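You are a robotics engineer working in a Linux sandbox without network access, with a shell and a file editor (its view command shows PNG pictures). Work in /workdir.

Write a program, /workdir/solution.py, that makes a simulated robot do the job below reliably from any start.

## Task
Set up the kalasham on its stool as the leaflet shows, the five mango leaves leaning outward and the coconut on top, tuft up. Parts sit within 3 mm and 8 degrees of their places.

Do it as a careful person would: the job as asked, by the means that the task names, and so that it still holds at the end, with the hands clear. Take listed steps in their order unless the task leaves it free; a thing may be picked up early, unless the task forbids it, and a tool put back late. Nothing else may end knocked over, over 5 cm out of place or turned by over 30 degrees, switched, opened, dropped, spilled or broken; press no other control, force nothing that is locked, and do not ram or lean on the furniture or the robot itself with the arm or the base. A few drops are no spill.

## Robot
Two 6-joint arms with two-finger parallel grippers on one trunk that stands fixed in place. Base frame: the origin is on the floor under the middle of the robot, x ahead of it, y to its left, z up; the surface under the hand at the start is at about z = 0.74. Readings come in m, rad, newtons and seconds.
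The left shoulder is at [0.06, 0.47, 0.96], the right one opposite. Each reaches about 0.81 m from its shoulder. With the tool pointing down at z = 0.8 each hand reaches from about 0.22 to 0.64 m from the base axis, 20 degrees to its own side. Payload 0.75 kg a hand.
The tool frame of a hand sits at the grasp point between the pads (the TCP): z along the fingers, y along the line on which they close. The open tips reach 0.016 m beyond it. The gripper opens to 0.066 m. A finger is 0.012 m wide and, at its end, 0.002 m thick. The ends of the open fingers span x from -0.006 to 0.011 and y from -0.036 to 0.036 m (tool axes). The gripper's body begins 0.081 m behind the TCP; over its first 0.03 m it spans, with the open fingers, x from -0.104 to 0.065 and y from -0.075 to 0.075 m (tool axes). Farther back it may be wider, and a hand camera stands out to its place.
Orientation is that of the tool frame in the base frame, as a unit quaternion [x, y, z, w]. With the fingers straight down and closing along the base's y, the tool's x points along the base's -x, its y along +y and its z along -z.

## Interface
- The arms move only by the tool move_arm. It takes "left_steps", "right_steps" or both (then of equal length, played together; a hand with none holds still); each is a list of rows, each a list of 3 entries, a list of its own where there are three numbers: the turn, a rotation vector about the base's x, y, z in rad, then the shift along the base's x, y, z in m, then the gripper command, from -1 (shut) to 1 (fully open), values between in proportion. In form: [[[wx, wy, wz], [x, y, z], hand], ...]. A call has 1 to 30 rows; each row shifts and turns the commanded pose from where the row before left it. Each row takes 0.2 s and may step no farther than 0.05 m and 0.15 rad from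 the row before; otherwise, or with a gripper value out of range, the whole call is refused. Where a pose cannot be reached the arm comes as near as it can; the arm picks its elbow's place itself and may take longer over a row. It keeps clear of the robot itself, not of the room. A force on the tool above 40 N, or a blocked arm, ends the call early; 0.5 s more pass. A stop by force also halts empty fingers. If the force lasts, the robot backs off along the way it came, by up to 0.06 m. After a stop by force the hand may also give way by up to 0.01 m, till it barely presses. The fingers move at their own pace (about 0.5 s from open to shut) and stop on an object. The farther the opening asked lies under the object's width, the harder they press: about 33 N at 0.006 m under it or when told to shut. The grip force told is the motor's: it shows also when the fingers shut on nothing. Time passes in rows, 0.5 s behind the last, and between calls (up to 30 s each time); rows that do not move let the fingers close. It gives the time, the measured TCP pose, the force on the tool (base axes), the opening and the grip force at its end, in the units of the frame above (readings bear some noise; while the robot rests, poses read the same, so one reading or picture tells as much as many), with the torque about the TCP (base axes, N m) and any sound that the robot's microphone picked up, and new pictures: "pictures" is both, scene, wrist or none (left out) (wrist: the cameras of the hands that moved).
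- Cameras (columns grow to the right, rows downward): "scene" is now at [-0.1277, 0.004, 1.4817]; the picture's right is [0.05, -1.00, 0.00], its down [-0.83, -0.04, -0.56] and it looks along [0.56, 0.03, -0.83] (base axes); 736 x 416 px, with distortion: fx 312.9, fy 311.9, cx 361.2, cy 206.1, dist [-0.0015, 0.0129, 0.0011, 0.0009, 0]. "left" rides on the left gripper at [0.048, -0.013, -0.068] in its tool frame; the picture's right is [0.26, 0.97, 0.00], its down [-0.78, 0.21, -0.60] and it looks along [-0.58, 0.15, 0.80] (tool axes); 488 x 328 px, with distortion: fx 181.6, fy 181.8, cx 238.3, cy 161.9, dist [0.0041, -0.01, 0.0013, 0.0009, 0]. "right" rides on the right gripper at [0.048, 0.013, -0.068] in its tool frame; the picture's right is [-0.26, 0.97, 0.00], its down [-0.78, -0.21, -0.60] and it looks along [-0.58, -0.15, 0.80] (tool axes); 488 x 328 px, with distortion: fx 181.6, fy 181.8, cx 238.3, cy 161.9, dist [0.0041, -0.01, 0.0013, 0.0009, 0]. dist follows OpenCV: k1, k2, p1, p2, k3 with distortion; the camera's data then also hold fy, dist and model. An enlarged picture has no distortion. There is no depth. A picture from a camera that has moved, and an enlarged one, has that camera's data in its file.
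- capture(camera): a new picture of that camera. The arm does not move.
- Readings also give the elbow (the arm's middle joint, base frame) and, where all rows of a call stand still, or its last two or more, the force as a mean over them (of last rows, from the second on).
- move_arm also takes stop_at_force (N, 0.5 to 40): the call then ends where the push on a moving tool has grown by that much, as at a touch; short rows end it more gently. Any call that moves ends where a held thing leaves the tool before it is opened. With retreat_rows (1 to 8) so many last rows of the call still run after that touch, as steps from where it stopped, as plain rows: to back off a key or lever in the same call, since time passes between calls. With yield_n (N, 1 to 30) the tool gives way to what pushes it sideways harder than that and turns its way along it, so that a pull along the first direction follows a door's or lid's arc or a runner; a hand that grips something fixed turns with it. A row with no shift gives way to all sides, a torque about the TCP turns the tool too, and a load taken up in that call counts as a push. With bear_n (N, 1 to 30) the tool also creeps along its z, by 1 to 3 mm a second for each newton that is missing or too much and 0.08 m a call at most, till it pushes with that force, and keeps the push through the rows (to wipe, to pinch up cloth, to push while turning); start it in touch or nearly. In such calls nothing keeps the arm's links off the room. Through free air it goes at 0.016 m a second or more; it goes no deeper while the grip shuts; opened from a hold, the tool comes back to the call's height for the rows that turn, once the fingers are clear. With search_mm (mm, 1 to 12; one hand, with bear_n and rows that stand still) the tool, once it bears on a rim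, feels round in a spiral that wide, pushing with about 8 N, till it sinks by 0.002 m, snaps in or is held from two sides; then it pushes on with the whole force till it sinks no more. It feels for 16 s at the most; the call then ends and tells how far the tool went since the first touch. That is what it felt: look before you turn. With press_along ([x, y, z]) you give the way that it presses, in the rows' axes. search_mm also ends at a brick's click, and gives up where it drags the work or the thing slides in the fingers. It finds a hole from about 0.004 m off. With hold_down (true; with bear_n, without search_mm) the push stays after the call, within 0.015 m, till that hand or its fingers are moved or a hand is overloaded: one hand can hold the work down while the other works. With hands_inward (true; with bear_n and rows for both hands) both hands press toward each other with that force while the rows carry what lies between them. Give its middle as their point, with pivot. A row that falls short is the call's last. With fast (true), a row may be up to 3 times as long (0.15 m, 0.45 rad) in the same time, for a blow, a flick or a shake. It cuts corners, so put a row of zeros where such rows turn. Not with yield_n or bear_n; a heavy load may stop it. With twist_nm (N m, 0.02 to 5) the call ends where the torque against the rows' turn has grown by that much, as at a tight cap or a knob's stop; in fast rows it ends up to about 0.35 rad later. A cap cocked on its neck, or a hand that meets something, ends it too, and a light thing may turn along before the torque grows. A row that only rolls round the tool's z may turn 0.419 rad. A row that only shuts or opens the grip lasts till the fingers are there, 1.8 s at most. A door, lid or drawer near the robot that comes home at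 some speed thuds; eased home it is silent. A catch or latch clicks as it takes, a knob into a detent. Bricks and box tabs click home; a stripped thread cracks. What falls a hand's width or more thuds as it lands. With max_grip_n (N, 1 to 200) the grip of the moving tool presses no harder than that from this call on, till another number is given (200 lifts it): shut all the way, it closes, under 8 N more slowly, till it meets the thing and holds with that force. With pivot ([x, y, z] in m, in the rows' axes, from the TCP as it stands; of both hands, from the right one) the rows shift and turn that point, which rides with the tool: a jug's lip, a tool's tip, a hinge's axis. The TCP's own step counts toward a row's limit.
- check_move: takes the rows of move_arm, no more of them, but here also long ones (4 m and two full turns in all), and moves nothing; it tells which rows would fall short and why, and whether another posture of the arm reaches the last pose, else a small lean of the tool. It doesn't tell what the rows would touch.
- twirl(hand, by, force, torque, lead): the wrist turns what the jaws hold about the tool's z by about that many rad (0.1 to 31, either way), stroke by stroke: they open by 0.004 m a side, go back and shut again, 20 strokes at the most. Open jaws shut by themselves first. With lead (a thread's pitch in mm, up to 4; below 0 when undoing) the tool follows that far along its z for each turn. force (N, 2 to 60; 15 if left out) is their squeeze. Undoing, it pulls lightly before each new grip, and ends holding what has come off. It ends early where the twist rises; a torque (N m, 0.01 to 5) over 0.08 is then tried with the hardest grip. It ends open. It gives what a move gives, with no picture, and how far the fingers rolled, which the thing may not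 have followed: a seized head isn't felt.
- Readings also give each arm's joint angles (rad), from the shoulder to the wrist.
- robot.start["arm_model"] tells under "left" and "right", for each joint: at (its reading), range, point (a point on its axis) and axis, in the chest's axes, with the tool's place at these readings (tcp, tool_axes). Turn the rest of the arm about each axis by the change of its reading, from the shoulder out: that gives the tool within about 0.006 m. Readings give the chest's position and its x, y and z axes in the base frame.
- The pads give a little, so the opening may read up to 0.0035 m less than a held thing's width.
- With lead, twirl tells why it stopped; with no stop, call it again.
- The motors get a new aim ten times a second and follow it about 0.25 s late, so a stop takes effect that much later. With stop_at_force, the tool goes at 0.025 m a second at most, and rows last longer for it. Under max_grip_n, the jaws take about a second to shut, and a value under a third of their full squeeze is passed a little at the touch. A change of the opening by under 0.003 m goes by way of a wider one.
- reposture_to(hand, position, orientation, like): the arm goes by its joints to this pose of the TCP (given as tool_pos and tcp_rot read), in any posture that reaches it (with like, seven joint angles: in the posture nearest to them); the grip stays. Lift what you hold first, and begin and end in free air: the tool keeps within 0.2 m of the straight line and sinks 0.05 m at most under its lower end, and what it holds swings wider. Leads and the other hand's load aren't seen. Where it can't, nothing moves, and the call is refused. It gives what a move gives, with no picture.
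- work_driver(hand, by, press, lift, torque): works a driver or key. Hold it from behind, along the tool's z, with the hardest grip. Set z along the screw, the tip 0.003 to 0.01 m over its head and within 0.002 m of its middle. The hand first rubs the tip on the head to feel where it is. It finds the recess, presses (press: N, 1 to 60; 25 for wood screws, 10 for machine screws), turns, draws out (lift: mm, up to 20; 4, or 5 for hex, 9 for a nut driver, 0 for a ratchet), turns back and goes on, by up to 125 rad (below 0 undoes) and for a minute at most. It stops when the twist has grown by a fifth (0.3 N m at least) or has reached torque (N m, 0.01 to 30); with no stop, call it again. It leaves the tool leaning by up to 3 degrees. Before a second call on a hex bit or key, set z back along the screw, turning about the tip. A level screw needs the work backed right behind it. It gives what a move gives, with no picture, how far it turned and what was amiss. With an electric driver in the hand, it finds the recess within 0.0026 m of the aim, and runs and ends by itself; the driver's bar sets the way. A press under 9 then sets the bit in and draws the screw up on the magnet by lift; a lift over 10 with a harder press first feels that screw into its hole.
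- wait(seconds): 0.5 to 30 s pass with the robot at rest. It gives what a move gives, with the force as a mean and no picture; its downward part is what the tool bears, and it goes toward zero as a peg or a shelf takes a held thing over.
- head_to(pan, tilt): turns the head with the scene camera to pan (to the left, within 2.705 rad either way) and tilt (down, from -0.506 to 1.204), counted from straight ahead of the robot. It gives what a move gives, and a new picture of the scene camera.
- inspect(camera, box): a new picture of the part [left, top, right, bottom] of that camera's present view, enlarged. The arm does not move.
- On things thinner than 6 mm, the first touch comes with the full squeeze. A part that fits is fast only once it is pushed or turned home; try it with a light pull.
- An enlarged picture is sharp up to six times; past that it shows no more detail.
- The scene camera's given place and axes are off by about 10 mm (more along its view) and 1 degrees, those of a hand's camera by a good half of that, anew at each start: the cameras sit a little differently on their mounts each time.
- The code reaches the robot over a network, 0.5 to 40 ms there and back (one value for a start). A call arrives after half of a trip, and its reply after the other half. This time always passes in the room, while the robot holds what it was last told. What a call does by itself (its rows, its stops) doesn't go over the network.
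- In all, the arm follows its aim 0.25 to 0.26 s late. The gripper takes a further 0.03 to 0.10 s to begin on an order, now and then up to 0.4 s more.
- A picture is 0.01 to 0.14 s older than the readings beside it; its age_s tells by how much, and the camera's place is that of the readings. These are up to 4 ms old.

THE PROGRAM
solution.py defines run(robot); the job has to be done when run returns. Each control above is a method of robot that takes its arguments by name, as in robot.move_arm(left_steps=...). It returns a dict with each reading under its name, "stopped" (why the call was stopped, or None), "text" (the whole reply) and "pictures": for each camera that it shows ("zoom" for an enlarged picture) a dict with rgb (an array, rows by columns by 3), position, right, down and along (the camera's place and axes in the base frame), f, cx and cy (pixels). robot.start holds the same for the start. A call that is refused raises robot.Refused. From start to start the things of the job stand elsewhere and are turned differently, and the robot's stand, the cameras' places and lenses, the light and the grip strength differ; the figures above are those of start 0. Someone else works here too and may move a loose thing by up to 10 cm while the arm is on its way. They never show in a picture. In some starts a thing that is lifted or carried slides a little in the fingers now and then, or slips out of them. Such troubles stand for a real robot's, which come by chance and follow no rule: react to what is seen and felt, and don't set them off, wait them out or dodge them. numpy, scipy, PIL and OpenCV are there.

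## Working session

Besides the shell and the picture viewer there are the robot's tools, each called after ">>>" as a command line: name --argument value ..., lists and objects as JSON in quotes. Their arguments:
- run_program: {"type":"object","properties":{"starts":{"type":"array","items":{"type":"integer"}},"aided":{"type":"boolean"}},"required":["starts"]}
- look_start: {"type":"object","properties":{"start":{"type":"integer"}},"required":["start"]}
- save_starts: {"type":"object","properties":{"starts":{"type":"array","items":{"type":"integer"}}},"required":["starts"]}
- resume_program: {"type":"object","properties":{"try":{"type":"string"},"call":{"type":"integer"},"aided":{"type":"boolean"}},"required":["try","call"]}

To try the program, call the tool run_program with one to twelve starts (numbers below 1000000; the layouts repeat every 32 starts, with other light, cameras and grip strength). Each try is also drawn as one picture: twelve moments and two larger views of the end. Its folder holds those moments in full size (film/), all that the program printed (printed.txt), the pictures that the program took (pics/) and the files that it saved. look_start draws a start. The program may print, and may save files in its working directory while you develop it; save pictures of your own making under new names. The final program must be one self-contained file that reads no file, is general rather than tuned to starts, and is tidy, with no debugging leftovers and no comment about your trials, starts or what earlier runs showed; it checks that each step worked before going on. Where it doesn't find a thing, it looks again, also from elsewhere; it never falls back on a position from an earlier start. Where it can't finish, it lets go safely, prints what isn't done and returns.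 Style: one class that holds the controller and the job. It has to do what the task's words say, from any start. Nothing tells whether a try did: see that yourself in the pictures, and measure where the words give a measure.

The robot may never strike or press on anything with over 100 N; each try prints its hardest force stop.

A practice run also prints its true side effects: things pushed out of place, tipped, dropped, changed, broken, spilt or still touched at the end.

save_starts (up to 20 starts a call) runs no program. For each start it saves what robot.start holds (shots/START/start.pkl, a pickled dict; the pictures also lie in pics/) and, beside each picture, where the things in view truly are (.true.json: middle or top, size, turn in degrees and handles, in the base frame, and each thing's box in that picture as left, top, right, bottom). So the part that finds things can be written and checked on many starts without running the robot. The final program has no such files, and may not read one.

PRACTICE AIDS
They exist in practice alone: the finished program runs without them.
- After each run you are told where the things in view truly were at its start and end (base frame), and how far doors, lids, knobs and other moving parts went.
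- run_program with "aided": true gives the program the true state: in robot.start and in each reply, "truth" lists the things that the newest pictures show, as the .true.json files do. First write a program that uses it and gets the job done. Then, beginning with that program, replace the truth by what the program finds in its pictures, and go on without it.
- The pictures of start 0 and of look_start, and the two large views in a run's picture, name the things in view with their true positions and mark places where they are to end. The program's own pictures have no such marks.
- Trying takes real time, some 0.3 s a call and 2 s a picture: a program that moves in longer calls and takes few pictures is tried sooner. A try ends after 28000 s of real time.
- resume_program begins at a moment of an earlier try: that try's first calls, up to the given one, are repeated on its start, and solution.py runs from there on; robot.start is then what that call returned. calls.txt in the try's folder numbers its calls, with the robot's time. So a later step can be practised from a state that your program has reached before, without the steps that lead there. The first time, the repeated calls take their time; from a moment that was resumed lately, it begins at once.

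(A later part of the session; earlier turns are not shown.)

```bash
cd /workdir; cat src/a_math.py src/b_arm.py src/c_solids.py
```

```text
"""Sets up the kalasham on its stool: pot ring, pot, marigold ring, leaf collar, five leaves, coconut."""
from functools import cache

import cv2
import numpy as np
from scipy.interpolate import CubicSpline, PchipInterpolator
from scipy.ndimage import distance_transform_edt, gaussian_filter1d, maximum_filter1d
from scipy.optimize import least_squares
from scipy.spatial import ConvexHull, cKDTree
from scipy.spatial.transform import Rotation

MM = 0.001
DEG = np.pi / 180
EX, EY, UP = np.eye(3)


# ---------------------------------------------------------------- frames

def unit(v):
    v = np.asarray(v, float)
    return v / np.maximum(np.linalg.norm(v, axis=-1, keepdims=True), 1e-12)


def length(v):
    return np.linalg.norm(v, axis=-1)


def rot(v):
    return cv2.Rodrigues(np.asarray(v, float))[0]


def spin(axis, a):
    """Rotations about a coordinate axis."""
    i, j = (axis + 1) % 3, (axis + 2) % 3
    R = np.zeros(np.shape(a) + (3, 3))
    R[..., axis, axis] = 1
    R[..., i, i] = R[..., j, j] = np.cos(a)
    R[..., j, i], R[..., i, j] = np.sin(a), -np.sin(a)
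    return R


def rotvec(R):
    return Rotation.from_matrix(R).as_rotvec()


def angle(a, b):
    return np.arccos(np.clip((unit(a) * unit(b)).sum(-1), -1, 1))


def wrap(a, period=2 * np.pi):
    return (a + period / 2) % period - period / 2


def heading(a):
    return np.stack([np.cos(a), np.sin(a), 0 * a], -1)


def bearing(v):
    return np.arctan2(v[..., 1], v[..., 0])


def swing(a, b):
    """The shortest rotation that takes direction a to direction b."""
    return rot(unit(np.cross(a, b)) * angle(a, b))


def axes(z, y):
    """A rotation with the given z axis, its y axis as near to y as can be."""
    z = unit(z)
    x = unit(np.cross(y, z))
    return np.stack(np.broadcast_arrays(x, np.cross(z, x), z), -1)


def frame(R=np.eye(3), p=(0, 0, 0)):
    T = np.zeros(np.broadcast_shapes(np.shape(R)[:-2], np.shape(p)[:-1]) + (4, 4))
    T[..., :3, :3], T[..., :3, 3], T[..., 3, 3] = R, p, 1
    return T


def inverse(T):
    R = np.swapaxes(T[..., :3, :3], -1, -2)
    return frame(R, -(R @ T[..., :3, 3:])[..., 0])


def carry(T, P):
    """Points of a frame in its parent; several frames give several sets of points."""
    P = np.asarray(P, float)
    origin = T[..., :3, 3] if P.ndim == 1 else T[..., None, :3, 3]
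    return P @ np.swapaxes(T[..., :3, :3], -1, -2) + origin


def into(T, P):
    return carry(inverse(T), P)


def shifted(T, d):
    return frame(T[..., :3, :3], T[..., :3, 3] + d)


def turned(T, w, about):
    R = rot(w)
    return frame(R @ T[:3, :3], about + R @ (T[:3, 3] - about))


def combinations(*choices):
    """Every combination of the choices, as one flat array for each."""
    return [column.ravel() for column in np.meshgrid(*choices, indexing='ij')]


def gap(A, B):
    """Distance and angle between two frames."""
    return length(A[:3, 3] - B[:3, 3]), length(rotvec(A[:3, :3] @ B[:3, :3].T))


# ---------------------------------------------------------------- arms
# Postures are six motor angles: waist, shoulder, elbow, forearm roll, wrist pitch, wrist roll. An arm is
# a dict of its dimensions; its "errors" say how the real one differs from the one that the readings assume.

HANDS = ('left', 'right')
SIDE = {'left': 1.0, 'right': -1.0}
LOWEST = np.array([-2.0, -1.2, 0.42, -2.95, 0.22, -2.95])
HIGHEST = np.array([2.0, 1.17, 2.85, 2.95, 2.1, 2.95])
WRIST_TO_TCP = 0.1997
FLANGE = np.array([[0, 0, 1.0], [0, 1, 0], [-1, 0, 0]])
# Expected size of the errors: joint zeros, shoulder place, link lengths, camera shift, camera turn.
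ERROR_SPREAD = np.r_[[0.015] * 3, [0.05] * 3, [4 * MM] * 3, [2 * MM] * 3, [6 * MM] * 3, [0.01] * 3]


def make_arm(hand, mount, errors=np.zeros(len(ERROR_SPREAD))):
    return dict(zero=errors[:6], shoulder=np.array([0.06, 0.47 * SIDE[hand], 0.96]) + errors[6:9],
                links=np.array([0.06, 0.3, 0.3]) + errors[9:12],
                mount=frame(rot(errors[15:18]) @ mount[:3, :3], mount[:3, 3] + errors[12:15]))


def linkage(arm, q):
    """Tool frames and elbow places for postures."""
    q = np.asarray(q, float) + arm['zero']
    ahead, upper, fore = arm['links']
    waist = spin(2, q[..., 0])
    elbow = arm['shoulder'] + waist @ spin(1, q[..., 1]) @ np.array([ahead, 0, upper])
    forearm = waist @ spin(1, q[..., 1] + q[..., 2] - np.pi / 2)
    hand = forearm @ spin(0, q[..., 3]) @ spin(1, q[..., 4]) @ spin(0, q[..., 5])
    return frame(hand @ FLANGE, elbow + forearm[..., 0] * fore + hand[..., 0] * WRIST_TO_TCP), elbow


def postures(arm, T, flip=1.0):
    """Postures for tool frames, elbow up; a frame out of reach gives a straight elbow."""
    ahead, upper, fore = arm['links']
    long, bend = np.hypot(ahead, upper), np.arctan2(ahead, upper)
    wrist = T[..., :3, 3] - T[..., :3, 2] * WRIST_TO_TCP - arm['shoulder']
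    waist = np.arctan2(wrist[..., 1], wrist[..., 0])
    fold = np.arccos(np.clip((length(wrist) ** 2 - long ** 2 - fore ** 2) / (2 * long * fore), -1, 1))
    shoulder = (np.arctan2(length(wrist[..., :2]), wrist[..., 2]) - bend
                - np.arctan2(fore * np.sin(fold), long + fore * np.cos(fold)))
    M = spin(1, np.pi / 2 - shoulder - fold - bend) @ spin(2, -waist) @ T[..., :3, :3] @ FLANGE.T
    return np.stack([waist, shoulder, fold + bend, np.arctan2(flip * M[..., 1, 0], -flip * M[..., 2, 0]),
                     flip * np.arccos(np.clip(M[..., 0, 0], -1, 1)),
                     np.arctan2(flip * M[..., 0, 1], flip * M[..., 0, 2])], -1) - arm['zero']


def slack(q):
    """How far postures stay inside the working range of the joints (below 0: outside)."""
    return np.minimum(q - LOWEST, HIGHEST - q).min(-1)


def rest_posture(hand):
    return np.array([-0.1 * SIDE[hand], -0.3, 1.6, 0, 1.6, 0])


# ---------------------------------------------------------------- solids
# A solid is a dict: "distance" (signed, from points in its frame), "edges" (what an eye at a given
# place sees of it: points, tangents and kinds), "skin" (points on it), "middle" and "reach".

PLAIN, GREEN, VEIN = 0, 1, 2
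TABLE, FELT = 0.74, 0.749
WIDEST = 0.066
WORK_AREA = np.array([(x, y, z) for x in (0.19, 0.88) for y in (-0.58, 0.58) for z in (TABLE, 0.88)])


def box_distance(P, middle, half):
    d = np.abs(P - middle) - half
    return length(np.maximum(d, 0)) + np.minimum(d.max(-1), 0)


def box_skin(middle, half, pitch):
    grid = np.meshgrid(*[np.linspace(-h, h, int(2 * h / pitch) + 2) for h in half], indexing='ij')
    P = np.stack(grid, -1).reshape(-1, 3)
    return P[(np.abs(P) > np.array(half) - 1e-9).any(1)] + middle


def resample(line, count):
    line = np.asarray(line, float)
    s = np.r_[0, np.cumsum(length(np.diff(line, axis=0)))]
    return np.column_stack([np.interp(np.linspace(0, s[-1], count), s, c) for c in line.T])


def stroke(line, count, kind=PLAIN):
    """Edge samples along a polyline, without its very ends."""
    P = resample(line, count + 1)
    return (P[1:] + P[:-1]) / 2, unit(P[1:] - P[:-1]), np.full(count, kind)


def circle(radius, z, count=48, middle=(0, 0, 0)):
    a = np.arange(count) * 2 * np.pi / count
    return radius * heading(a) + z * UP + middle, heading(a + np.pi / 2), np.full(count, PLAIN)


def joined(strokes):
    return tuple(np.concatenate(part) for part in zip(*strokes))


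def solid(distance, edges, skin):
    middle = (skin.min(0) + skin.max(0)) / 2
    return dict(distance=distance, edges=edges, skin=skin, middle=middle, reach=length(skin - middle).max(),
                corners=box_skin(middle, skin.max(0) - middle, 9.0))


def lathe(outline, creases, flanks):
    """A turned solid from its closed (r, z) outline, its sharp circles and its smooth outer flanks."""
    outline = np.array(outline, float)
    cell, low = 0.25 * MM, outline[:, 1].min() - 20 * MM
    size = ((outline.max(0) + 20 * MM - [0, low]) / cell).astype(int)
    mask = np.zeros(size[::-1], np.uint8)
    cv2.fillPoly(mask, [np.round((outline - [0, low]) / cell * 16).astype(np.int32)], 1, shift=4)
    table = (distance_transform_edt(1 - mask) - distance_transform_edt(mask) + mask) * cell

    def distance(P):
        at = np.stack([np.hypot(P[..., 0], P[..., 1]), P[..., 2] - low], -1) / cell
        inside = np.clip(at, 0, size - 1)
        i = np.rint(inside).astype(int)
        return table[i[..., 1], i[..., 0]] + length(at - inside) * cell * 0.7

    fixed = [circle(r, z) for r, z in creases]
    sides = [stroke(np.array(line, float), count)[:2] for line, count in flanks]

    def edges(eye):
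        found = list(fixed)
        for P, T in sides:
            (r, z), (tr, tz) = P.T, T.T
            c = (r - tr * (z - eye[2]) / np.where(np.abs(tz) < 1e-6, 1e-6, tz)) / max(np.hypot(*eye[:2]), 1e-6)
            for sign in (-1, 1):
                out = heading(bearing(eye) + sign * np.arccos(np.clip(c, -1, 1)))
                points = r[:, None] * out + z[:, None] * UP
                normal = tz[:, None] * out - tr[:, None] * UP
                keep = np.abs(c) < 0.985
                found.append((points[keep], unit(np.cross(normal, points - eye))[keep], np.full(keep.sum(), PLAIN)))
        return joined(found)

    ring = resample(np.vstack([outline, outline[:1]]), int(length(np.diff(outline, axis=0)).sum() / (5 * MM)) + 2)
    skin = np.vstack([circle(r, z, int(r * 2 * np.pi / (5 * MM)) + 1)[0] for r, z in ring])
    return solid(distance, edges, skin)


def smooth(points, count=40):
    """A rounded curve through a few (r, z) points."""
    points = np.array(points, float)
    s = np.r_[0, np.cumsum(length(np.diff(points, axis=0)))]
    return CubicSpline(s, points)(np.linspace(0, s[-1], count))


def rectangle(half_x, half_y, z, counts, x=0.0):
    corners = np.array([[-1, -1], [1, -1], [1, 1], [-1, 1], [-1, -1]]) * [half_x, half_y] + [x, 0]
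    return [stroke([[*a, z], [*b, z]], counts[i % 2]) for i, (a, b) in enumerate(zip(corners, corners[1:]))]


def make_collar(flange=52.5, under=16.0, deck=19.0, cup=(29.7, 26.4, 24.0), bore=(20.1, 14.0), spigot=22.6,
                at=44.45, half=(4.5, 7.2), top=33.0):
    outline = [(bore[0], 0), (spigot, 0), (spigot, under), (flange, under), (flange, deck), (cup[0], deck),
               (cup[0], cup[2]), (cup[1], cup[2]), bore]
    body = lathe(np.array(outline) * MM,
                 np.array([(flange, under), (flange, deck), (cup[0], cup[2]), (cup[1], cup[2]), (bore[0], 0),
                           (spigot, 0)]) * MM, [])
    turns = [rot(UP * k * 72 * DEG) for k in range(5)]
    middle, size = np.array([at, 0, (deck + top) / 2]) * MM, np.array([*half, (top - deck) / 2]) * MM
    lines = rectangle(*half, top, (4, 6), at)
    lines += [stroke([(at + i * half[0], j * half[1], deck + 1), (at + i * half[0], j * half[1], top - 1)], 5)
              for i in (-1, 1) for j in (-1, 1)]
    P, T, kind = joined(lines)
    sockets = [(P @ R.T * MM, T @ R.T, kind) for R in turns]

    def distance(P):
        a = wrap(np.arctan2(P[..., 1], P[..., 0]), 72 * DEG)
        r = np.hypot(P[..., 0], P[..., 1])
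        folded = np.stack([r * np.cos(a), r * np.sin(a), P[..., 2]], -1)
        return np.minimum(body['distance'](P), box_distance(folded, middle, size))

    skin = np.vstack([body['skin']] + [box_skin(middle, size, 5 * MM) @ R.T for R in turns])
    return solid(distance, lambda eye: joined([body['edges'](eye)] + sockets), skin)


def make_leaf(stem=(1.45, 4.1, 24.8), span=92.8, lean=(29.5, 44.7, 57.6), fold=(0.11, 0.45), vein=0.8,
              widths=(5.5, 9.45, 12.2, 15.75, 17.3, 16.1, 12.9, 7.9, 1.0)):
    """The stem stands on the origin along z; the blade leans toward x, its rims folded up a little."""
    s = np.linspace(0, 1, 161)
    tilt = np.polyval(np.polyfit([0, 0.5, 1], lean, 2), s) * DEG
    along = np.column_stack([np.sin(tilt), 0 * s, np.cos(tilt)])
    outward = np.cross(EY, along)
    spine = (stem[2] * UP + np.vstack([[0, 0, 0], np.cumsum(along[1:] + along[:-1], 0) * span / 320])) * MM
    half = PchipInterpolator([0, 0.06, 0.125, 0.25, 0.4, 0.55, 0.7, 0.85, 1], widths)(s) * MM
    size = np.array([stem[0], stem[1], stem[2] / 2]) * MM
    grid = np.stack(np.meshgrid(*[np.arange(-40, 130) * MM] * 2, indexing='ij'), -1)
    nearest = cKDTree(spine[:, ::2]).query(grid)[1]

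    def surface(i, y):
        return spine[i] + y[:, None] * EY - fold[0] * np.abs(y)[:, None] * outward[i]

    def distance(P):
        cell = np.clip(P[..., ::2] / MM + 40.5, 0, 169).astype(int)
        i = nearest[cell[..., 0], cell[..., 1]]
        d, y = P - spine[i], np.abs(P[..., 1])
        beside = np.maximum(y - half[i], np.abs((d * along[i]).sum(-1)) - 1.2 * MM)
        above = np.abs((d * outward[i]).sum(-1) + fold[0] * np.minimum(y, half[i])) - 0.9 * MM
        blade = np.hypot(np.maximum(above, 0), np.maximum(beside, 0)) + np.minimum(np.maximum(above, beside), 0)
        return np.minimum(blade, box_distance(P, size[2] * UP, size))

    def edges(eye):
        found = []
        i = np.arange(0, 161, 5)
        for side in (1, -1):
            rim = surface(i, side * half[i])
            normal = outward[i] + side * fold[0] * EY
            facing = np.sign(((rim - eye) * normal).sum(1))
            flank = np.sign((rim - eye) @ EY * side)
            P, T, kind = stroke(rim + (facing * flank)[:, None] * normal * fold[1] * MM, 30, GREEN)
            found.append((P, T * (side * np.interp(np.linspace(0, 160, 30), i, facing))[:, None], kind))
        P, T, kind = stroke(spine[8:140] - vein * MM * outward[8:140], 16, VEIN)
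        seen = (unit(eye - P) * np.cross(T, EY)).sum(1) > 0.25
        found.append((P[seen], T[seen], kind[seen]))
        near = np.sign(eye[:2] + 1e-9)
        for corner in (near * [1, -1], near * [-1, 1]):
            found.append(stroke([[*(corner * size[:2]), 3 * MM], [*(corner * size[:2]), 2 * size[2] - MM]], 14))
        foot = near[0] * np.sign(eye[2] + 1e-9) * size[0] * 0.5
        found.append(stroke([[foot, -size[1] * 0.7, 0], [foot, size[1] * 0.7, 0]], 4))
        return joined(found)

    rows = [(i, y) for i in range(0, 161, 5) for y in np.linspace(-half[i], half[i], int(half[i] / (1.5 * MM)) + 2)]
    blade = surface(*[np.array(column) for column in zip(*rows)])
    stalk = box_skin(size[2] * UP, size, 4 * MM)
    return dict(solid(distance, edges, np.vstack([blade, stalk])), spine=spine, along=along, blade=blade, stalk=stalk)


def make_ring(outer=34.3, bead=35.0, inner=30.0, top=22.0, bevel=1.0):
    outline = [(inner, 0), (outer - bevel, 0), (outer, bevel), (outer, 9), (bead, top / 2), (outer, top - 9),
               (outer, top - bevel), (outer - bevel, top), (inner, top)]
    creases = [(inner, 0), (inner, top), (outer, bevel), (outer, top - bevel)]
    return lathe(np.array(outline) * MM, np.array(creases) * MM, [(np.array([(outer, 2), (outer, top - 2)]) * MM, 6)])


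def make_pot(foot=(26.0, 4.0), belly=(29.7, 39.4, 47.7, 50.0, 46.5, 39.9, 31.5), neck=(27.0, 27.5), lip=(34.7, 97.0),
             mouth=(31.4, 24.0, 89.0), top=99.0):
    side = smooth(np.column_stack([belly + neck, (5, 14, 28, 43, 58, 69, 78, 84, 89)]))
    outline = np.vstack([[(0, 0), (foot[0], 0), foot], side, [lip, (lip[0], top), (mouth[0], top), mouth[1:],
                                                               (mouth[1], 80), (44, 50), (40, 22), (24, 5), (0, 5)]])
    return lathe(outline * MM, np.array([(lip[0], top), (mouth[0], top), lip]) * MM, [(side * MM, 44)])


def make_marigold(radius=46.0, tube=8.5):
    a = np.linspace(-np.pi, np.pi, 61)
    section = np.column_stack([radius + tube * np.cos(a), 11 * (1 + np.sin(a) * tube / 11)]) * MM
    shape = lathe(section, [], [])

    def edges(eye):
        P, T, kind = circle(radius * MM, 11 * MM, 60)
        out = unit(np.cross(T, P - eye)) * tube * MM
        return joined([(P + out, T, kind), (P - out, T, kind)])

    return dict(shape, edges=edges)


def make_coconut(body=(12.4, 24.4, 35.1, 40.9, 40.8, 35.3, 27.6, 17.6), tuft=(14.6, 14.0, 14.2, 13.4), top=136.0):
    side = smooth(np.column_stack([body + tuft, (0, 8, 21, 38, 53, 68, 81, 93, 103, 113, 123, top - 3)]), 60)
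    outline = np.vstack([[(0, 0)], side, [(tuft[-1] - 4, top), (0, top)]])
    return lathe(outline * MM, np.array([(tuft[-1] - 4, top)]) * MM, [(side * MM, 60)])


def make_block(half, middle=(0, 0, 0), pitch=6 * MM):
    half, middle = np.array(half) * MM, np.array(middle) * MM
    lines = []
    for axis in range(3):
        for signs in ([1, 1], [1, -1], [-1, 1], [-1, -1]):
            ends = [middle + half * np.insert(signs, axis, end) for end in (-1, 1)]
            lines.append(stroke(ends, int(min(2 * half[axis] / pitch, 60)) + 1))
    lines = joined(lines)
    return solid(lambda P: box_distance(P, middle, half), lambda eye: lines, box_skin(middle, half, pitch))


def make_stool(side=144.0, slab=20.0, recess=35.5, depth=4.0):
    """The origin is in the middle of its top."""
    top = make_block((side / 2, side / 2, slab / 2), (0, 0, -slab / 2))
    whole = make_block((side / 2, side / 2, 15), (0, 0, -15))
    lines = joined([top['edges'](None), circle(recess * MM, 0), circle(recess * MM, -depth * MM)])

    def distance(P):
        hollow = np.minimum(recess * MM - length(P[..., :2]), P[..., 2] + depth * MM)
        return np.maximum(whole['distance'](P), hollow)

    return solid(distance, lambda eye: lines, whole['skin'])


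# The gripper's parts in the tool's frame, in mm. A finger's y counts from its pad.
FINGER = np.array([(x, y, z) for xs, ys, z in (((-3, 9), (0, 2), 16), ((-33, 33), (2, 27), -60), ((-30, 30), (2, 27), -81))
                   for x in xs for y in ys]) * MM
FINGER_FACES = np.unique(ConvexHull(FINGER).equations.round(6), axis=0)
HOUSING = np.array([((0, 0, -96), (30, 75, 15)), ((54, 0, -78), (15, 28, 18)), ((-67, 0, -127), (37, 25, 24)),
                    ((0, 0, -165), (36, 32, 56))]) * MM


def finger_distance(P, opening):
    P = np.stack([P[..., 0], np.abs(P[..., 1]) - opening / 2, P[..., 2]], -1)
    return (P @ FINGER_FACES[:, :3].T + FINGER_FACES[:, 3]).max(-1)


@cache
def finger_skin():
    """Points on a finger, close together at its tip."""
    rows = []
    for z in 16 * MM - 97 * MM * np.linspace(0, 1, 17) ** 1.7:
        corners = np.column_stack([np.interp(-z, -FINGER[::4, 2], FINGER[k::4, axis]) for k in (0, 1, 3, 2, 0)
                                   for axis in range(3)]).reshape(5, 3)
        rows += [np.linspace(a, b, int(length(b - a) / (5 * MM - z / 10)) + 1, endpoint=False)
                 for a, b in zip(corners, corners[1:])]
    return np.vstack(rows)


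def make_fingers(opening):
    skin = finger_skin() + EY * opening / 2
    return dict(solid(lambda P: finger_distance(P, opening), None, np.vstack([skin, skin * [1, -1, 1]])), halo=2 * MM)


@cache
def make_housing():
    return dict(solid(lambda P: np.min([box_distance(P, *box) for box in HOUSING], 0), None,
                      np.vstack([box_skin(*box, 15 * MM) for box in HOUSING])), halo=5 * MM)


def make_limb(a, b, radius=36 * MM):
    def distance(P):
        share = np.clip((P - a) @ (b - a) / length(b - a) ** 2, 0, 1)
        return length(P - a - share[..., None] * (b - a)) - radius

    corners = box_skin(0, np.full(3, radius), 1)
    return dict(solid(distance, None, np.vstack([a + corners, b + corners])), halo=5 * MM)


def make_shapes():
    return dict(
        ring=make_ring(), pot=make_pot(), marigold=make_marigold(), collar=make_collar(), leaf=make_leaf(),
        coconut=make_coconut(), stool=make_stool(),
        table=make_block((700, 900, 50), (700, 0, TABLE / MM - 50), 0.5),
        board=make_block((160, 390, 4.5), (0, 0, -4.5), 12 * MM), rack=make_block((15, 122, 8.5), (20, -260, 8.5)),
        stand=make_ring(34.0, 34.0, 26.0, 18.0), leaflet=make_block((3, 210, 149), (3, 0, 149), 12 * MM))


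def room(P, things, cap=30 * MM):
    """Distance from each point to the nearest of the things (solid, frame); farther than cap counts as cap."""
    flat = P.reshape(-1, 3)
    out = np.full(len(flat), cap)
    for shape, T in things:
        corners = carry(T, shape['corners'])
        low, high = corners.min(0) - cap, corners.max(0) + cap
        near = np.flatnonzero(flat[:, 2] < high[2])
        near = near[((flat[near] > low) & (flat[near] < high)).all(1)]
        if len(near):
            out[near] = np.minimum(out[near], shape['distance'](into(T, flat[near])))
    return out.reshape(P.shape[:-1])


def lowered(shape, T, way, things, start=25 * MM):
    """The frame moved along a downward way, from a little above, until the solid rests on one of the things."""
    P = carry(T, shape['skin'])
    way = way / max(-way[2], 0.3)
    steps = np.arange(-start, 2 * start, 2 * MM)
    gaps = room(P[::3] + steps[:, None, None] * way, things).min(1)
    free = np.flatnonzero((gaps[:-1] > 0) & (gaps[1:] <= 0))
    if not len(free):
        return T
    i = free[np.abs(steps[free]).argmin()]
    return shifted(T, (steps[i] + 2 * MM * gaps[i] / (gaps[i] - gaps[i + 1])) * way)
```

```bash
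cd /workdir; cat src/d_vision.py src/e_dots.py src/f_find.py
```

```text
# ---------------------------------------------------------------- pictures
# A view is a dict: "rgb", "T" (the camera's frame: right, down, along), "f", "c" and "blind" (solids
# with their frames that may hide things).

def camera_frame(picture):
    u, _, v = np.linalg.svd(np.column_stack([picture['right'], picture['down'], picture['along']]))
    return frame(u @ v, picture['position'])


def lens_view(picture, T):
    return dict(rgb=picture['rgb'], T=T, f=picture['f'], c=np.array([picture['cx'], picture['cy']]), blind=[])


def mosaic(views):
    """One view from several that were taken from the same place, their exposures matched where they overlap."""
    f, c = views[0]['f'], np.max([view['c'] for view in views], 0)
    size = tuple(np.max([c - view['c'] + view['rgb'].shape[1::-1] for view in views], 0).astype(int))
    whole, filled = np.zeros((size[1], size[0], 3), np.float32), np.zeros(size[::-1], bool)
    for view in views:
        k = f / view['f']
        place = np.column_stack([k * np.eye(2), c - k * view['c']])
        tile = cv2.warpAffine(view['rgb'], place, size, flags=cv2.INTER_CUBIC, borderMode=cv2.BORDER_REPLICATE)
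        covers = cv2.warpAffine(np.ones(view['rgb'].shape[:2], np.float32), place, size) > 0.99
        both = covers & filled
        gain = whole[both].sum(0) / (tile[both].sum(0) + 1) if both.sum() > 500 else 1.0
        whole[covers & ~filled] = tile[covers & ~filled] * gain
        filled |= covers
    whole *= 150 / np.percentile(whole[::4, ::4, 1], 80)
    return dict(views[0], rgb=np.clip(whole, 0, 255).astype(np.uint8), c=c)


def project(view, P):
    Q = into(view['T'], P)
    return Q[..., :2] / np.maximum(Q[..., 2:], 1e-4) * view['f'] + view['c']


def rays(view, uv):
    d = (np.asarray(uv, float) - view['c']) / view['f']
    return unit(np.concatenate([d, np.ones_like(d[..., :1])], -1) @ view['T'][:3, :3].T)


def on_plane(view, uv, z):
    d, eye = rays(view, uv), view['T'][:3, 3]
    return eye + d * (z - eye[2]) / np.minimum(d[..., 2:], -1e-3)


def in_picture(view, uv, margin=2):
    height, width = view['rgb'].shape[:2]
    return (uv >= margin).all(-1) & (uv[..., 0] < width - 1 - margin) & (uv[..., 1] < height - 1 - margin)


def sample(image, uv):
    flat = uv.reshape(-1, uv.shape[-2], 2).astype(np.float32)
    out = cv2.remap(image, flat, None, cv2.INTER_LINEAR, borderMode=cv2.BORDER_REPLICATE)
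    return out.reshape(uv.shape[:-1] + image.shape[2:])


def tones(view):
    """Greenness, yellowness and brightness, as logarithms, so that shade changes mainly the last."""
    if 'tones' not in view:
        r, g, b = cv2.split(np.log(cv2.GaussianBlur(view['rgb'].astype(np.float32), (0, 0), 0.7) + 12))
        view['tones'] = cv2.merge([1.3 * (g - r), 0.7 * ((g + r) / 2 - b), 0.75 * (0.3 * r + 0.6 * g + 0.1 * b)])
    return view['tones']


def hidden(shape, T, P, eye, margin, pitch):
    """Which of the points the solid hides from the eye."""
    Q, e = into(T, P), into(T, eye)
    d, far = unit(e - Q), length(e - Q)
    nearest = ((shape['middle'] - Q) * d).sum(1)
    chord = (shape['reach'] + abs(margin)) ** 2 - length(Q + d * nearest[:, None] - shape['middle']) ** 2
    chord = np.sqrt(np.maximum(chord, 0))
    t, end = np.maximum(nearest - chord, 1.2 * MM), np.minimum(nearest + chord, far - 15 * MM)
    out, live = np.zeros(len(P), bool), np.flatnonzero(t < end)
    while len(live):
        room = shape['distance'](Q[live] + d[live] * t[live, None]) - margin
        out[live[room < 0]] = True
        t[live] += np.maximum(room * 0.9, pitch)
        live = live[(room >= 0) & (t[live] < end[live])]
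    return out


def outline(view, shape, T, others=()):
    """The edge samples of a solid that show in a view: points, pixels, normals in the picture, kinds."""
    eye = view['T'][:3, 3]
    P, D, kind = shape['edges'](into(T, eye))
    P, D = carry(T, P), D @ T[:3, :3].T
    uv = project(view, P)
    keep = in_picture(view, uv) & (length(np.cross(D, unit(P - eye))) > 0.2) & (into(view['T'], P)[:, 2] > 0.02)
    keep[keep] = ~hidden(shape, T, P[keep], eye, -0.3 * MM, 0.9 * MM)
    for other, at in list(view['blind']) + list(others):
        keep[keep] = ~hidden(other, at, P[keep], eye, other.get('halo', -0.3 * MM), 1.2 * MM)
    along = unit(project(view, P + D * 1e-4) - uv)
    return P[keep], uv[keep], np.column_stack([-along[:, 1], along[:, 0]])[keep], kind[keep]


def edge_strength(view, uv, normal, kind, span):
    """For each sample, how much like its edge the picture is at each pixel along its normal (0 to 1)."""
    steps = np.arange(-span - 2, span + 3)
    across = np.column_stack([normal[:, 1], -normal[:, 0]])
    line = uv[:, None] + steps[:, None] * normal[:, None]
    profile = sum(sample(tones(view), line + k * across[:, None]) for k in (-1.3, 0, 1.3)) / 3
    slope = (profile[:, 3:-1] - profile[:, 1:-3]) / 2
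    strength = length(slope)
    green = kind == GREEN
    strength[green] = np.maximum(-slope[green][..., 0], 0) * 0.8 + 0.2 * strength[green]
    light = profile[kind == VEIN][..., 2]
    strength[kind == VEIN] = np.maximum(light[:, 2:-2] - np.maximum(light[:, 4:], light[:, :-4]), 0)
    return strength / (strength + 0.035)


def nearest_edges(strength, width):
    """Offset and strength of the edge that each sample most likely belongs to."""
    span = strength.shape[1] // 2
    left, mid, right = strength[:, :-2], strength[:, 1:-1], strength[:, 2:]
    offset = np.arange(1 - span, span) + 0.5 * (left - right) / np.minimum(left - 2 * mid + right, -1e-6)
    worth = np.where((mid >= left) & (mid > right) & (mid > 0.27), mid * np.exp(-0.5 * (offset / width) ** 2), 0)
    rows, best = np.arange(len(mid)), worth.argmax(1)
    found = worth[rows, best] > 0
    return np.where(found, offset[rows, best], 0), np.where(found, mid[rows, best], 0)


def doubt(shift, turn):
    """The spread of a pose: standard deviations of its shift (m) and its turn (rad), per axis or for all."""
    return np.diag(np.r_[np.broadcast_to(shift, 3), np.broadcast_to(turn, 3)].astype(float))


def normal_motion(view, P, normal, about):
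    """Pixels along each normal per unit of shift, and of turn about a point, of the sampled points."""
    Q = into(view['T'], P)
    g = np.column_stack([normal, -(normal * Q[:, :2]).sum(1) / Q[:, 2]]) * (view['f'] / Q[:, 2:])
    g = g @ view['T'][:3, :3].T
    return np.hstack([g, np.cross(P - about, g)])


def fit(parts, views, search=True, seed=0):
    """Lays solids (shape, frame, doubt) over the edges in the views; a view's "doubt" lets its camera move.

    Gives for each part a dict: "T", "cov" (of its middle's shift and its turn), "match" (the share of its
    visible edge samples that lie on an edge), "count" and "per_view"; and the views as they were moved.
    """
    rng = np.random.default_rng(seed)
    for view in views:
        tones(view)
    spreads = [part[2] for part in parts] + [view.get('doubt', doubt(0, 0)) for view in views]
    pivots = [carry(T, shape['middle']) for shape, T, _ in parts]
    pivots += [pivots[0]] * len(views)
    starts = [part[1] for part in parts] + [view['T'] for view in views]
    size = 6 * len(spreads)
    u = np.zeros(size)

    def linearise(scale, least):
        moves = [S @ x for S, x in zip(spreads, u.reshape(-1, 6))]
        now = [shifted(turned(T, m[3:], c), m[:3]) for T, m, c in zip(starts, moves, pivots)]
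        moved = [dict(view, T=T) for view, T in zip(views, now[len(parts):])]
        found = []
        for k, view in enumerate(moved, len(parts)):
            for i, (shape, _, _) in enumerate(parts):
                others = [(part[0], now[j]) for j, part in enumerate(parts) if j != i]
                P, uv, normal, kind = outline(view, shape, now[i], others)
                J = np.zeros((len(P), size))
                for b, sign in ((i, 1), (k, -1)):
                    J[:, 6 * b:6 * b + 6] = sign * normal_motion(view, P, normal, pivots[b] + moves[b][:3]) @ spreads[b]
                found.append((i, k - len(parts), view, uv, normal, kind, J))
        J = np.vstack([item[6] for item in found])
        if len(J) < 12:
            return now, moved, J, None, None
        span = int(np.clip(3 * scale * np.percentile(length(J), 80), least, 70))
        table = np.vstack([edge_strength(*item[2:6], span) for item in found if len(item[3])])
        return now, moved, J, table, np.vstack([np.tile(item[:2], (len(item[3]), 1)) for item in found])

    for scale in (1.0, 0.45, 0.15) if search else ():
        _, _, J, table, _ = linearise(scale, 5)
        if table is None:
            break
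        span = table.shape[1] // 2
        table = np.maximum(table - gaussian_filter1d(table, 5, axis=1), 0) + 0.25 * table
        mean, root, rows = np.zeros(size), np.eye(size) * scale, np.arange(len(J)) * table.shape[1]
        for _ in range(7):
            tries = mean + rng.standard_normal((500, size)) @ root.T
            tries[0] = mean
            blur = np.clip(np.median(length(J @ root)) / 4, 0.5, 5)
            soft = gaussian_filter1d(maximum_filter1d(table, int(blur) * 2 + 1, axis=1), blur, axis=1).ravel()
            at = np.clip(np.rint((tries @ J.T).astype(np.float32)) + span, 0, 2 * span).astype(int)
            worth = soft[at + rows].mean(1) - 0.002 * ((u + tries) ** 2).sum(1)
            best = tries[np.argsort(-worth)[:40]]
            new = np.average(best, 0, weights=np.linspace(1, 0.1, 40) ** 2)
            spread = (best - new).T @ (best - new) / 40
            root = np.linalg.cholesky(0.8 * spread + 0.2 * root @ root.T + 1e-8 * np.eye(size))
            mean = new
        u = u + mean
    normal_matrix = np.eye(size)
    for width in (3.0, 2.0, 1.3, 1.0):
        _, _, J, table, _ = linearise(0, int(2.5 * width) + 2)
        if table is None:
            break
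        offset, strength = nearest_edges(table, width)
        step = np.zeros(size)
        for _ in range(4):
            w = strength / (1 + ((offset - J @ step) / (0.6 * width)) ** 2) ** 2 * 0.5
            normal_matrix = (J.T * w) @ J + np.eye(size)
            step = np.linalg.solve(normal_matrix, (J.T * w) @ offset - u)
        u = u + step
    now, moved, J, table, owner = linearise(0, 4)
    cov = np.linalg.inv(normal_matrix)
    if table is None:
        good, owner = np.zeros(0), np.zeros((0, 2))
    else:
        offset, strength = nearest_edges(table, 1.0)
        good = (strength > 0) * np.exp(-0.5 * (offset / 0.9) ** 2)
    results = []
    for i in range(len(parts)):
        mine, b = owner[:, 0] == i, slice(6 * i, 6 * i + 6)
        shares = [good[mine & (owner[:, 1] == k)] for k in range(len(views))]
        results.append(dict(T=now[i], cov=spreads[i] @ cov[b, b] @ spreads[i].T, count=int(mine.sum()),
                            match=good[mine].sum() / max(mine.sum(), 1), strain=length(u[b]),
                            per_view=[(x.sum() / max(len(x), 1), len(x)) for x in shares]))
    return results, moved


# ---------------------------------------------------------------- the stool's dots, and calibration on them

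STOOL_TOP = FELT + 30 * MM
DOT_CIRCLE = 50.5 * MM


def stool_dots(T):
    """The sixteen painted dots, for a frame in the middle of the stool's top."""
    return carry(T, DOT_CIRCLE * heading(np.arange(16) * np.pi / 8))


def yellow_dots(view, size):
    """Pixels of small yellow blobs on dark ground; size is about a dot's radius in pixels."""
    rgb = view['rgb'].astype(np.float32)
    light = cv2.GaussianBlur(rgb[..., 1], (0, 0), 0.7)
    count, labels, boxes, _ = cv2.connectedComponentsWithStats(
        (light > 1.06 * cv2.GaussianBlur(light, (0, 0), 1.1 * size) + 1).astype(np.uint8), connectivity=4)
    found = []
    for i in range(1, count):
        x, y, w, h, area = boxes[i]
        if not 0.3 * size ** 2 < area < 12 * size ** 2 or area < 0.45 * w * h or max(w, h) > 3.5 * min(w, h):
            continue
        mine = labels[y:y + h, x:x + w] == i
        r, g, b = rgb[y:y + h, x:x + w][mine].mean(0)
        if b < 0.68 * g and g > 0.5 * r:
            weights = light[y:y + h, x:x + w][mine]
            found.append(np.average(np.argwhere(mine)[:, ::-1] + [x, y], 0, weights - weights.min() + 2))
    return np.reshape(found, (-1, 2))


def dot_size(view, middle):
    return 2.8 * MM * view['f'] / length(view['T'][:3, 3] - middle)


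def guess_stool(view):
    """The stool's frame but for turns by whole dots, or None."""
    P = on_plane(view, yellow_dots(view, dot_size(view, WORK_AREA.mean(0))), STOOL_TOP)
    pairs = cKDTree(P).query_pairs(1.6 * DOT_CIRCLE, output_type='ndarray')
    if not len(pairs):
        return None
    a, b = P[np.vstack([pairs, pairs[:, ::-1]]).T]
    middles = (a + b) / 2 + np.cross(unit(b - a), UP) * np.sqrt(DOT_CIRCLE ** 2 - length(b - a)[:, None] ** 2 / 4)
    d = P - middles[:, None]
    votes = (np.exp(-((length(d) - DOT_CIRCLE) / (3 * MM)) ** 2 + 16j * bearing(d))).sum(1)
    best = np.abs(votes).argmax()
    return frame(spin(2, np.angle(votes[best]) / 16), middles[best]) if abs(votes[best]) > 5.5 else None


def match_dots(view, stool, leeway):
    """The numbers and pixels of the stool's dots in a view that may be off by so many metres, or None."""
    P = stool_dots(stool)
    size = dot_size(view, stool[:3, 3])
    seen, uv = yellow_dots(view, size), project(view, P)
    if len(seen) < 8:
        return None
    shifts = (seen[:, None] - uv).reshape(-1, 2)
    shifts = np.vstack([[0, 0], shifts[length(shifts) < leeway / (2.8 * MM) * size]])
    tree = cKDTree(seen)
    misses = np.minimum(tree.query(uv + shifts[:, None])[0], 2.5 * size).sum(1)
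    flat = np.column_stack([into(stool, P)[:, :2], np.ones(16)])
    for shift in shifts[np.argsort(misses)[:6]]:
        at = uv + shift
        for limit in (2.4 * size, 1.5 * size, 0.7 * size, 1.5):
            off, nearest = tree.query(at)
            good = off < limit
            H = cv2.findHomography(flat[good, :2], seen[nearest[good]])[0] if good.sum() >= 8 else None
            if H is None:
                break
            at = flat @ H[:2].T / (flat @ H[2:].T)
        else:
            if np.median(off[good]) < 0.5:
                return np.flatnonzero(good), seen[nearest[good]]
    return None


def calibrated(sightings, mounts, head, stool):
    """Arms, head camera and stool frame that best explain views of the dots, and the misfit of each view."""
    count = len(ERROR_SPREAD)
    spread = np.r_[ERROR_SPREAD, ERROR_SPREAD, [12 * MM] * 3, [1.2 * DEG] * 3, 0.1, 0.1, 0.3]

    def unpack(u):
        x = u * spread
        arms = {hand: make_arm(hand, mounts[hand], x[i * count:(i + 1) * count]) for i, hand in enumerate(HANDS)}
        return (arms, frame(rot(x[-6:-3]) @ head[:3, :3], head[:3, 3] + x[-9:-6]),
                frame(spin(2, x[-1]) @ stool[:3, :3], stool[:3, 3] + np.r_[x[-3:-1], 0]))

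    def misfits(u):
        arms, eye, middle = unpack(u)
        P = stool_dots(middle)
        for view, numbers, uv in sightings:
            arm = arms.get(view['camera'])
            T = eye if arm is None else linkage(arm, view['q'])[0] @ arm['mount']
            yield project(dict(view, T=T), P[numbers]) - uv

    def residuals(u):
        # A whole picture may be shifted a little by an arm that is still creeping.
        return np.concatenate([(off - 0.85 * off.mean(0)).ravel() / 0.2 for off in misfits(u)] + [u])

    u = least_squares(residuals, np.zeros(len(spread)), loss='soft_l1', f_scale=3, max_nfev=25).x
    return (*unpack(u), np.array([length(off).mean() for off in misfits(u)]))


# ---------------------------------------------------------------- finding things

# Hue (degrees: middle and half range) and least saturation, where the table counts as white.
COLOURS = dict(felt=(-11, 11, 0.35), leaf=(135, 60, 0.2), pot=(15, 11, 0.28), collar=(40, 13, 0.42),
               ring=(32, 22, 0.42), marigold=(38, 19, 0.6), coconut=(36, 15, 0.3))
# How things may lie: tilt about their y, then roll about the level line ahead (degrees), and turns to try.
RESTS = dict(ring=[(0, 0, 1), (90, 0, 8)], pot=[(0, 0, 1), (53, 0, 12), (100, 0, 12)], marigold=[(0, 0, 1)],
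             collar=[(0, 0, 1), (22, 0, 6), (180, 0, 1)], coconut=[(0, 0, 1), (108, 0, 24)],
             leaf=[(54.6, roll, 30) for roll in (0, 24, -24, 46, -46, 75, -75, 180)] + [(0, 0, 12)])
CHORD = 54.6 * DEG


def table_white(view, board):
    """The colour of the bare table in a view, or None if little of it shows."""
    height, width = view['rgb'].shape[:2]
    uv = np.column_stack(combinations(np.arange(0, width, 6), np.arange(0, height, 6)))
    x, y, _ = into(board, on_plane(view, uv, TABLE)).T
    rgb = view['rgb'][uv[:, 1], uv[:, 0]].astype(float)
    bare = (np.maximum(np.abs(x) - 0.17, np.abs(y) - 0.4) > 0) & (np.abs(x) < 0.23) & (np.abs(y) < 0.5)
    bare &= (rgb.min(1) > 0.5 * rgb.max(1)) & (rgb.min(1) > 45) & (rgb.max(1) < 250)
    return np.median(rgb[bare] / rgb[bare, 1:2], 0) if bare.sum() > 40 else None


def likeness(view, kind):
    """How well each pixel's colour suits a kind of thing, from 0 to 1."""
    if 'hsv' not in view:
        rgb = cv2.GaussianBlur(view['rgb'], (0, 0), 0.8) / np.float32(view['white'])
        view['hsv'] = cv2.split(cv2.cvtColor(rgb, cv2.COLOR_RGB2HSV))
    (hue, saturation, value), (middle, half, least) = view['hsv'], COLOURS[kind]
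    return (np.clip((half - np.abs(wrap(hue - middle, 360))) / (0.4 * half) + 0.5, 0, 1)
            * np.clip((saturation - least) / 0.12 + 0.5, 0, 1) * np.clip(value / 14 - 0.6, 0, 1)).astype(np.float32)


def silhouette(uv, shape, pitch):
    """A mask of the given shape that covers skin points, which lie so many pixels apart."""
    reach = max(int(round(0.75 * pitch)), 1)
    mask = np.zeros(np.add(shape, 4 * reach), np.uint8)
    at = np.rint(uv).astype(int) + 2 * reach
    at = at[((at >= 0) & (at < mask.shape[::-1])).all(1)]
    mask[at[:, 1], at[:, 0]] = 1
    mask = cv2.morphologyEx(mask, cv2.MORPH_CLOSE, np.ones((2 * reach + 1,) * 2, np.uint8))
    return mask[2 * reach:-2 * reach, 2 * reach:-2 * reach]


def cover(view, things):
    """The pixels that the things take up."""
    mask = np.zeros(view['rgb'].shape[:2], np.uint8)
    for shape, T in things:
        P = carry(T, shape['skin'])
        depth = into(view['T'], P)[:, 2]
        P = P[depth > 0.02]
        if len(P) and (shape['edges'] is None or shape['reach'] > 0.1):
            cv2.fillConvexPoly(mask, cv2.convexHull(np.clip(project(view, P), -9999, 9999).astype(np.int32)), 1)
        elif len(P):
            mask |= silhouette(project(view, P), mask.shape, min(5 * MM * view['f'] / depth[depth > 0.02].min(), 30))
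    return mask


def guess_board(view):
    """The board's frame, in the middle of its top, from its red felt; or None."""
    x, y = np.meshgrid(np.arange(0.1, 0.9, 2 * MM), np.arange(-0.65, 0.65, 2 * MM))
    felt = sample(likeness(view, 'felt'), project(view, np.stack([x, y, FELT + 0 * x], -1))) > 0.5
    felt = cv2.morphologyEx(felt.astype(np.uint8), cv2.MORPH_OPEN, np.ones((5, 5), np.uint8)).astype(np.float32)
    best = (0.0, None)
    for yaw in np.arange(-30, 30.1, 1.5) * DEG:
        u, v = np.meshgrid(*[np.arange(-half, half + 1) * 2 * MM for half in (175, 215)])
        local = np.stack([u, v, 0 * u], -1) @ spin(2, yaw)
        inside = (np.abs(local[..., :2]) < [0.16, 0.39]).all(-1)
        score = cv2.filter2D(felt, -1, (inside / inside.sum()).astype(np.float32), borderType=cv2.BORDER_CONSTANT)
        i = np.unravel_index(score.argmax(), score.shape)
        if score[i] > best[0]:
            best = (score[i], frame(spin(2, yaw), (x[i], y[i], FELT)))
    return best[1] if best[0] > 0.4 else None


def guess_leaflet(view, board):
    """The frame of the leaflet's page, in the middle of its lower edge, from the lines between its steps."""
    light = tones(view)[..., 2]
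    lines = np.clip(cv2.morphologyEx(light, cv2.MORPH_BLACKHAT, np.ones((5, 5), np.uint8)), 0, 0.12)
    lines = lines * (np.abs(tones(view)[..., 0]) < 0.25) * (light > np.percentile(light, 45))
    lines -= cv2.GaussianBlur(lines, (0, 0), 14)
    grid = np.vstack([np.linspace((0, y, 10), (0, y, 188), 16) for y in (-202, -67.5, 67.5, 202)]
                     + [np.linspace((0, -202, z), (0, 202, z), 32) for z in (10, 100, 188)]) * MM
    best = np.array([0.22, 0, 0])
    for blur, spans in ((4, (0.08, 0.2, 18 * DEG)), (1.5, (0.008, 0.012, 2 * DEG))):
        x, y, yaw = combinations(*[b + np.linspace(-1, 1, n) * s for b, s, n in zip(best, spans, (33, 41, 25))])
        T = board @ frame(spin(2, yaw) @ spin(1, 27 * DEG), np.column_stack([x, y, 0 * x + TABLE - FELT]))
        score = sample(cv2.GaussianBlur(lines, (0, 0), blur), project(view, carry(T[::2], grid))).mean(1)
        i = 2 * score.argmax()
        best = np.array([x[i], y[i], yaw[i]])
    return T[i]


def rest_turns(kind):
    turns = []
    for tilt, roll, count in RESTS[kind]:
        turns += list(spin(2, np.arange(count) * 2 * np.pi / count) @ spin(0, roll * DEG) @ spin(1, tilt * DEG))
    return turns


def guesses(view, kind, shape, known, ground, near=None):
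    """Frames at which a solid would best fill the patches of its colour, with their scores, best first.

    The known things hide what lies behind them and explain their own pixels; it rests on the ground things.
    """
    taken = cover(view, [thing for thing in known if thing[0] is shape or kind != 'leaf' or 'page' in thing[0]])
    like = likeness(view, kind) * (1 - cv2.dilate(taken, np.ones((3, 3), np.uint8)))
    shown = np.maximum(1 - (taken | cover(view, list(known) + view['blind'])), like).astype(np.float32)
    eye = view['T'][:3, 3]
    _, _, boxes, middles = cv2.connectedComponentsWithStats(
        cv2.dilate(cv2.morphologyEx((like > 0.5).astype(np.uint8), cv2.MORPH_OPEN, np.ones((2, 2), np.uint8)),
                   np.ones((7, 7), np.uint8)))
    found = []
    for box, middle in zip(boxes[1:], middles[1:]):
        spot = on_plane(view, middle, FELT + 0.4 * shape['reach'])
        scale = view['f'] / into(view['T'], spot)[2]
        outside = (np.abs(spot - WORK_AREA.mean(0)) > np.ptp(WORK_AREA, axis=0) / 2 + 0.03).any()
        if outside or box[4] < (0.016 * scale) ** 2 or (near is not None and length(spot - near) > 0.2):
            continue
        k = min(1 / (1.5 * MM * scale), 1.0)
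        half = int((shape['reach'] * 1.15 + 10 * MM) * scale * k)
        size = (int(box[2] * k) + 2 * half + 1, int(box[3] * k) + 2 * half + 1)
        place = np.column_stack([k * np.eye(2), half - k * box[:2]])
        patch, open_patch = (cv2.warpAffine(image, place, size) for image in (like, shown))
        for R in rest_turns(kind):
            P = (shape['skin'] - shape['middle']) @ R.T
            mask = silhouette((project(view, P + spot) - middle) * k + half, (2 * half + 1,) * 2, 4 * MM * scale * k)
            band = cv2.dilate(mask, np.ones((9, 9), np.uint8)) - mask
            hit, spill, area = (cv2.matchTemplate(image, template.astype(np.float32), cv2.TM_CCORR)
                                for image, template in ((patch, mask), (patch, band), (open_patch, mask)))
            score = hit / (0.75 * area + 0.25 * mask.sum() + spill + 30)
            row, column = np.unravel_index(score.argmax(), score.shape)
            at = on_plane(view, box[:2] + np.array([column, row]) / k, FELT - P[:, 2].min())
            found.append((score[row, column], frame(R, at - R @ shape['middle'])))
    return sorted(found, key=lambda item: -item[0])


def fill(view, kind, shape, T, others):
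    """The share of a solid's visible skin that has its colour."""
    P = carry(T, shape.get('blade', shape['skin'])[::3])
    P = P[in_picture(view, project(view, P))]
    for other, at in list(others) + view['blind']:
        P = P[~hidden(other, at, P, view['T'][:3, 3], -MM, 2 * MM)]
    return sample(likeness(view, kind), project(view, P)[None]).mean() if len(P) > 5 else 0.0


def variants(kind, T):
    """Frames that look much alike but from which a fit would not find its way to each other."""
    if kind == 'collar':
        return [T @ frame(spin(2, a * DEG)) for a in (0, 18, 36, 54)]
    return [T]


def find(view, kind, shape, known, ground, near=None, tries=4):
    """The best fit of one more thing of a kind in a view, set down on the ground; or None."""
    picked = []
    for score, T in guesses(view, kind, shape, known, ground, near):
        if score < 0.3 or len(picked) == tries or (picked and score < 0.72 * picked[0][0]):
            break
        apart = [gap(T @ frame(p=shape['middle']), other @ frame(p=shape['middle'])) for _, other in picked]
        if all(far > 15 * MM or turn > 20 * DEG for far, turn in apart):
            picked.append((score, T))
    best = None
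    seen = dict(view, blind=view['blind'] + list(known))
    for score, guess in picked:
        for T in variants(kind, guess):
            ray = unit(carry(T, shape['middle']) - view['T'][:3, 3])
            for spread, search in ((doubt(2.5 * MM, 7 * DEG), True), (doubt(1.5 * MM, 3 * DEG), False)):
                T = lowered(shape, T, ray, ground)
                (result,), _ = fit([(shape, T, spread)], [seen], search)
                T = result['T']
            result.update(T=lowered(shape, T, ray, ground), fill=fill(view, kind, shape, T, known))
            result['worth'] = result['match'] * result['fill'] * np.sqrt(score) * min(result['count'] / 40, 1)
            if best is None or result['worth'] > best['worth']:
                best = result
    return best
```

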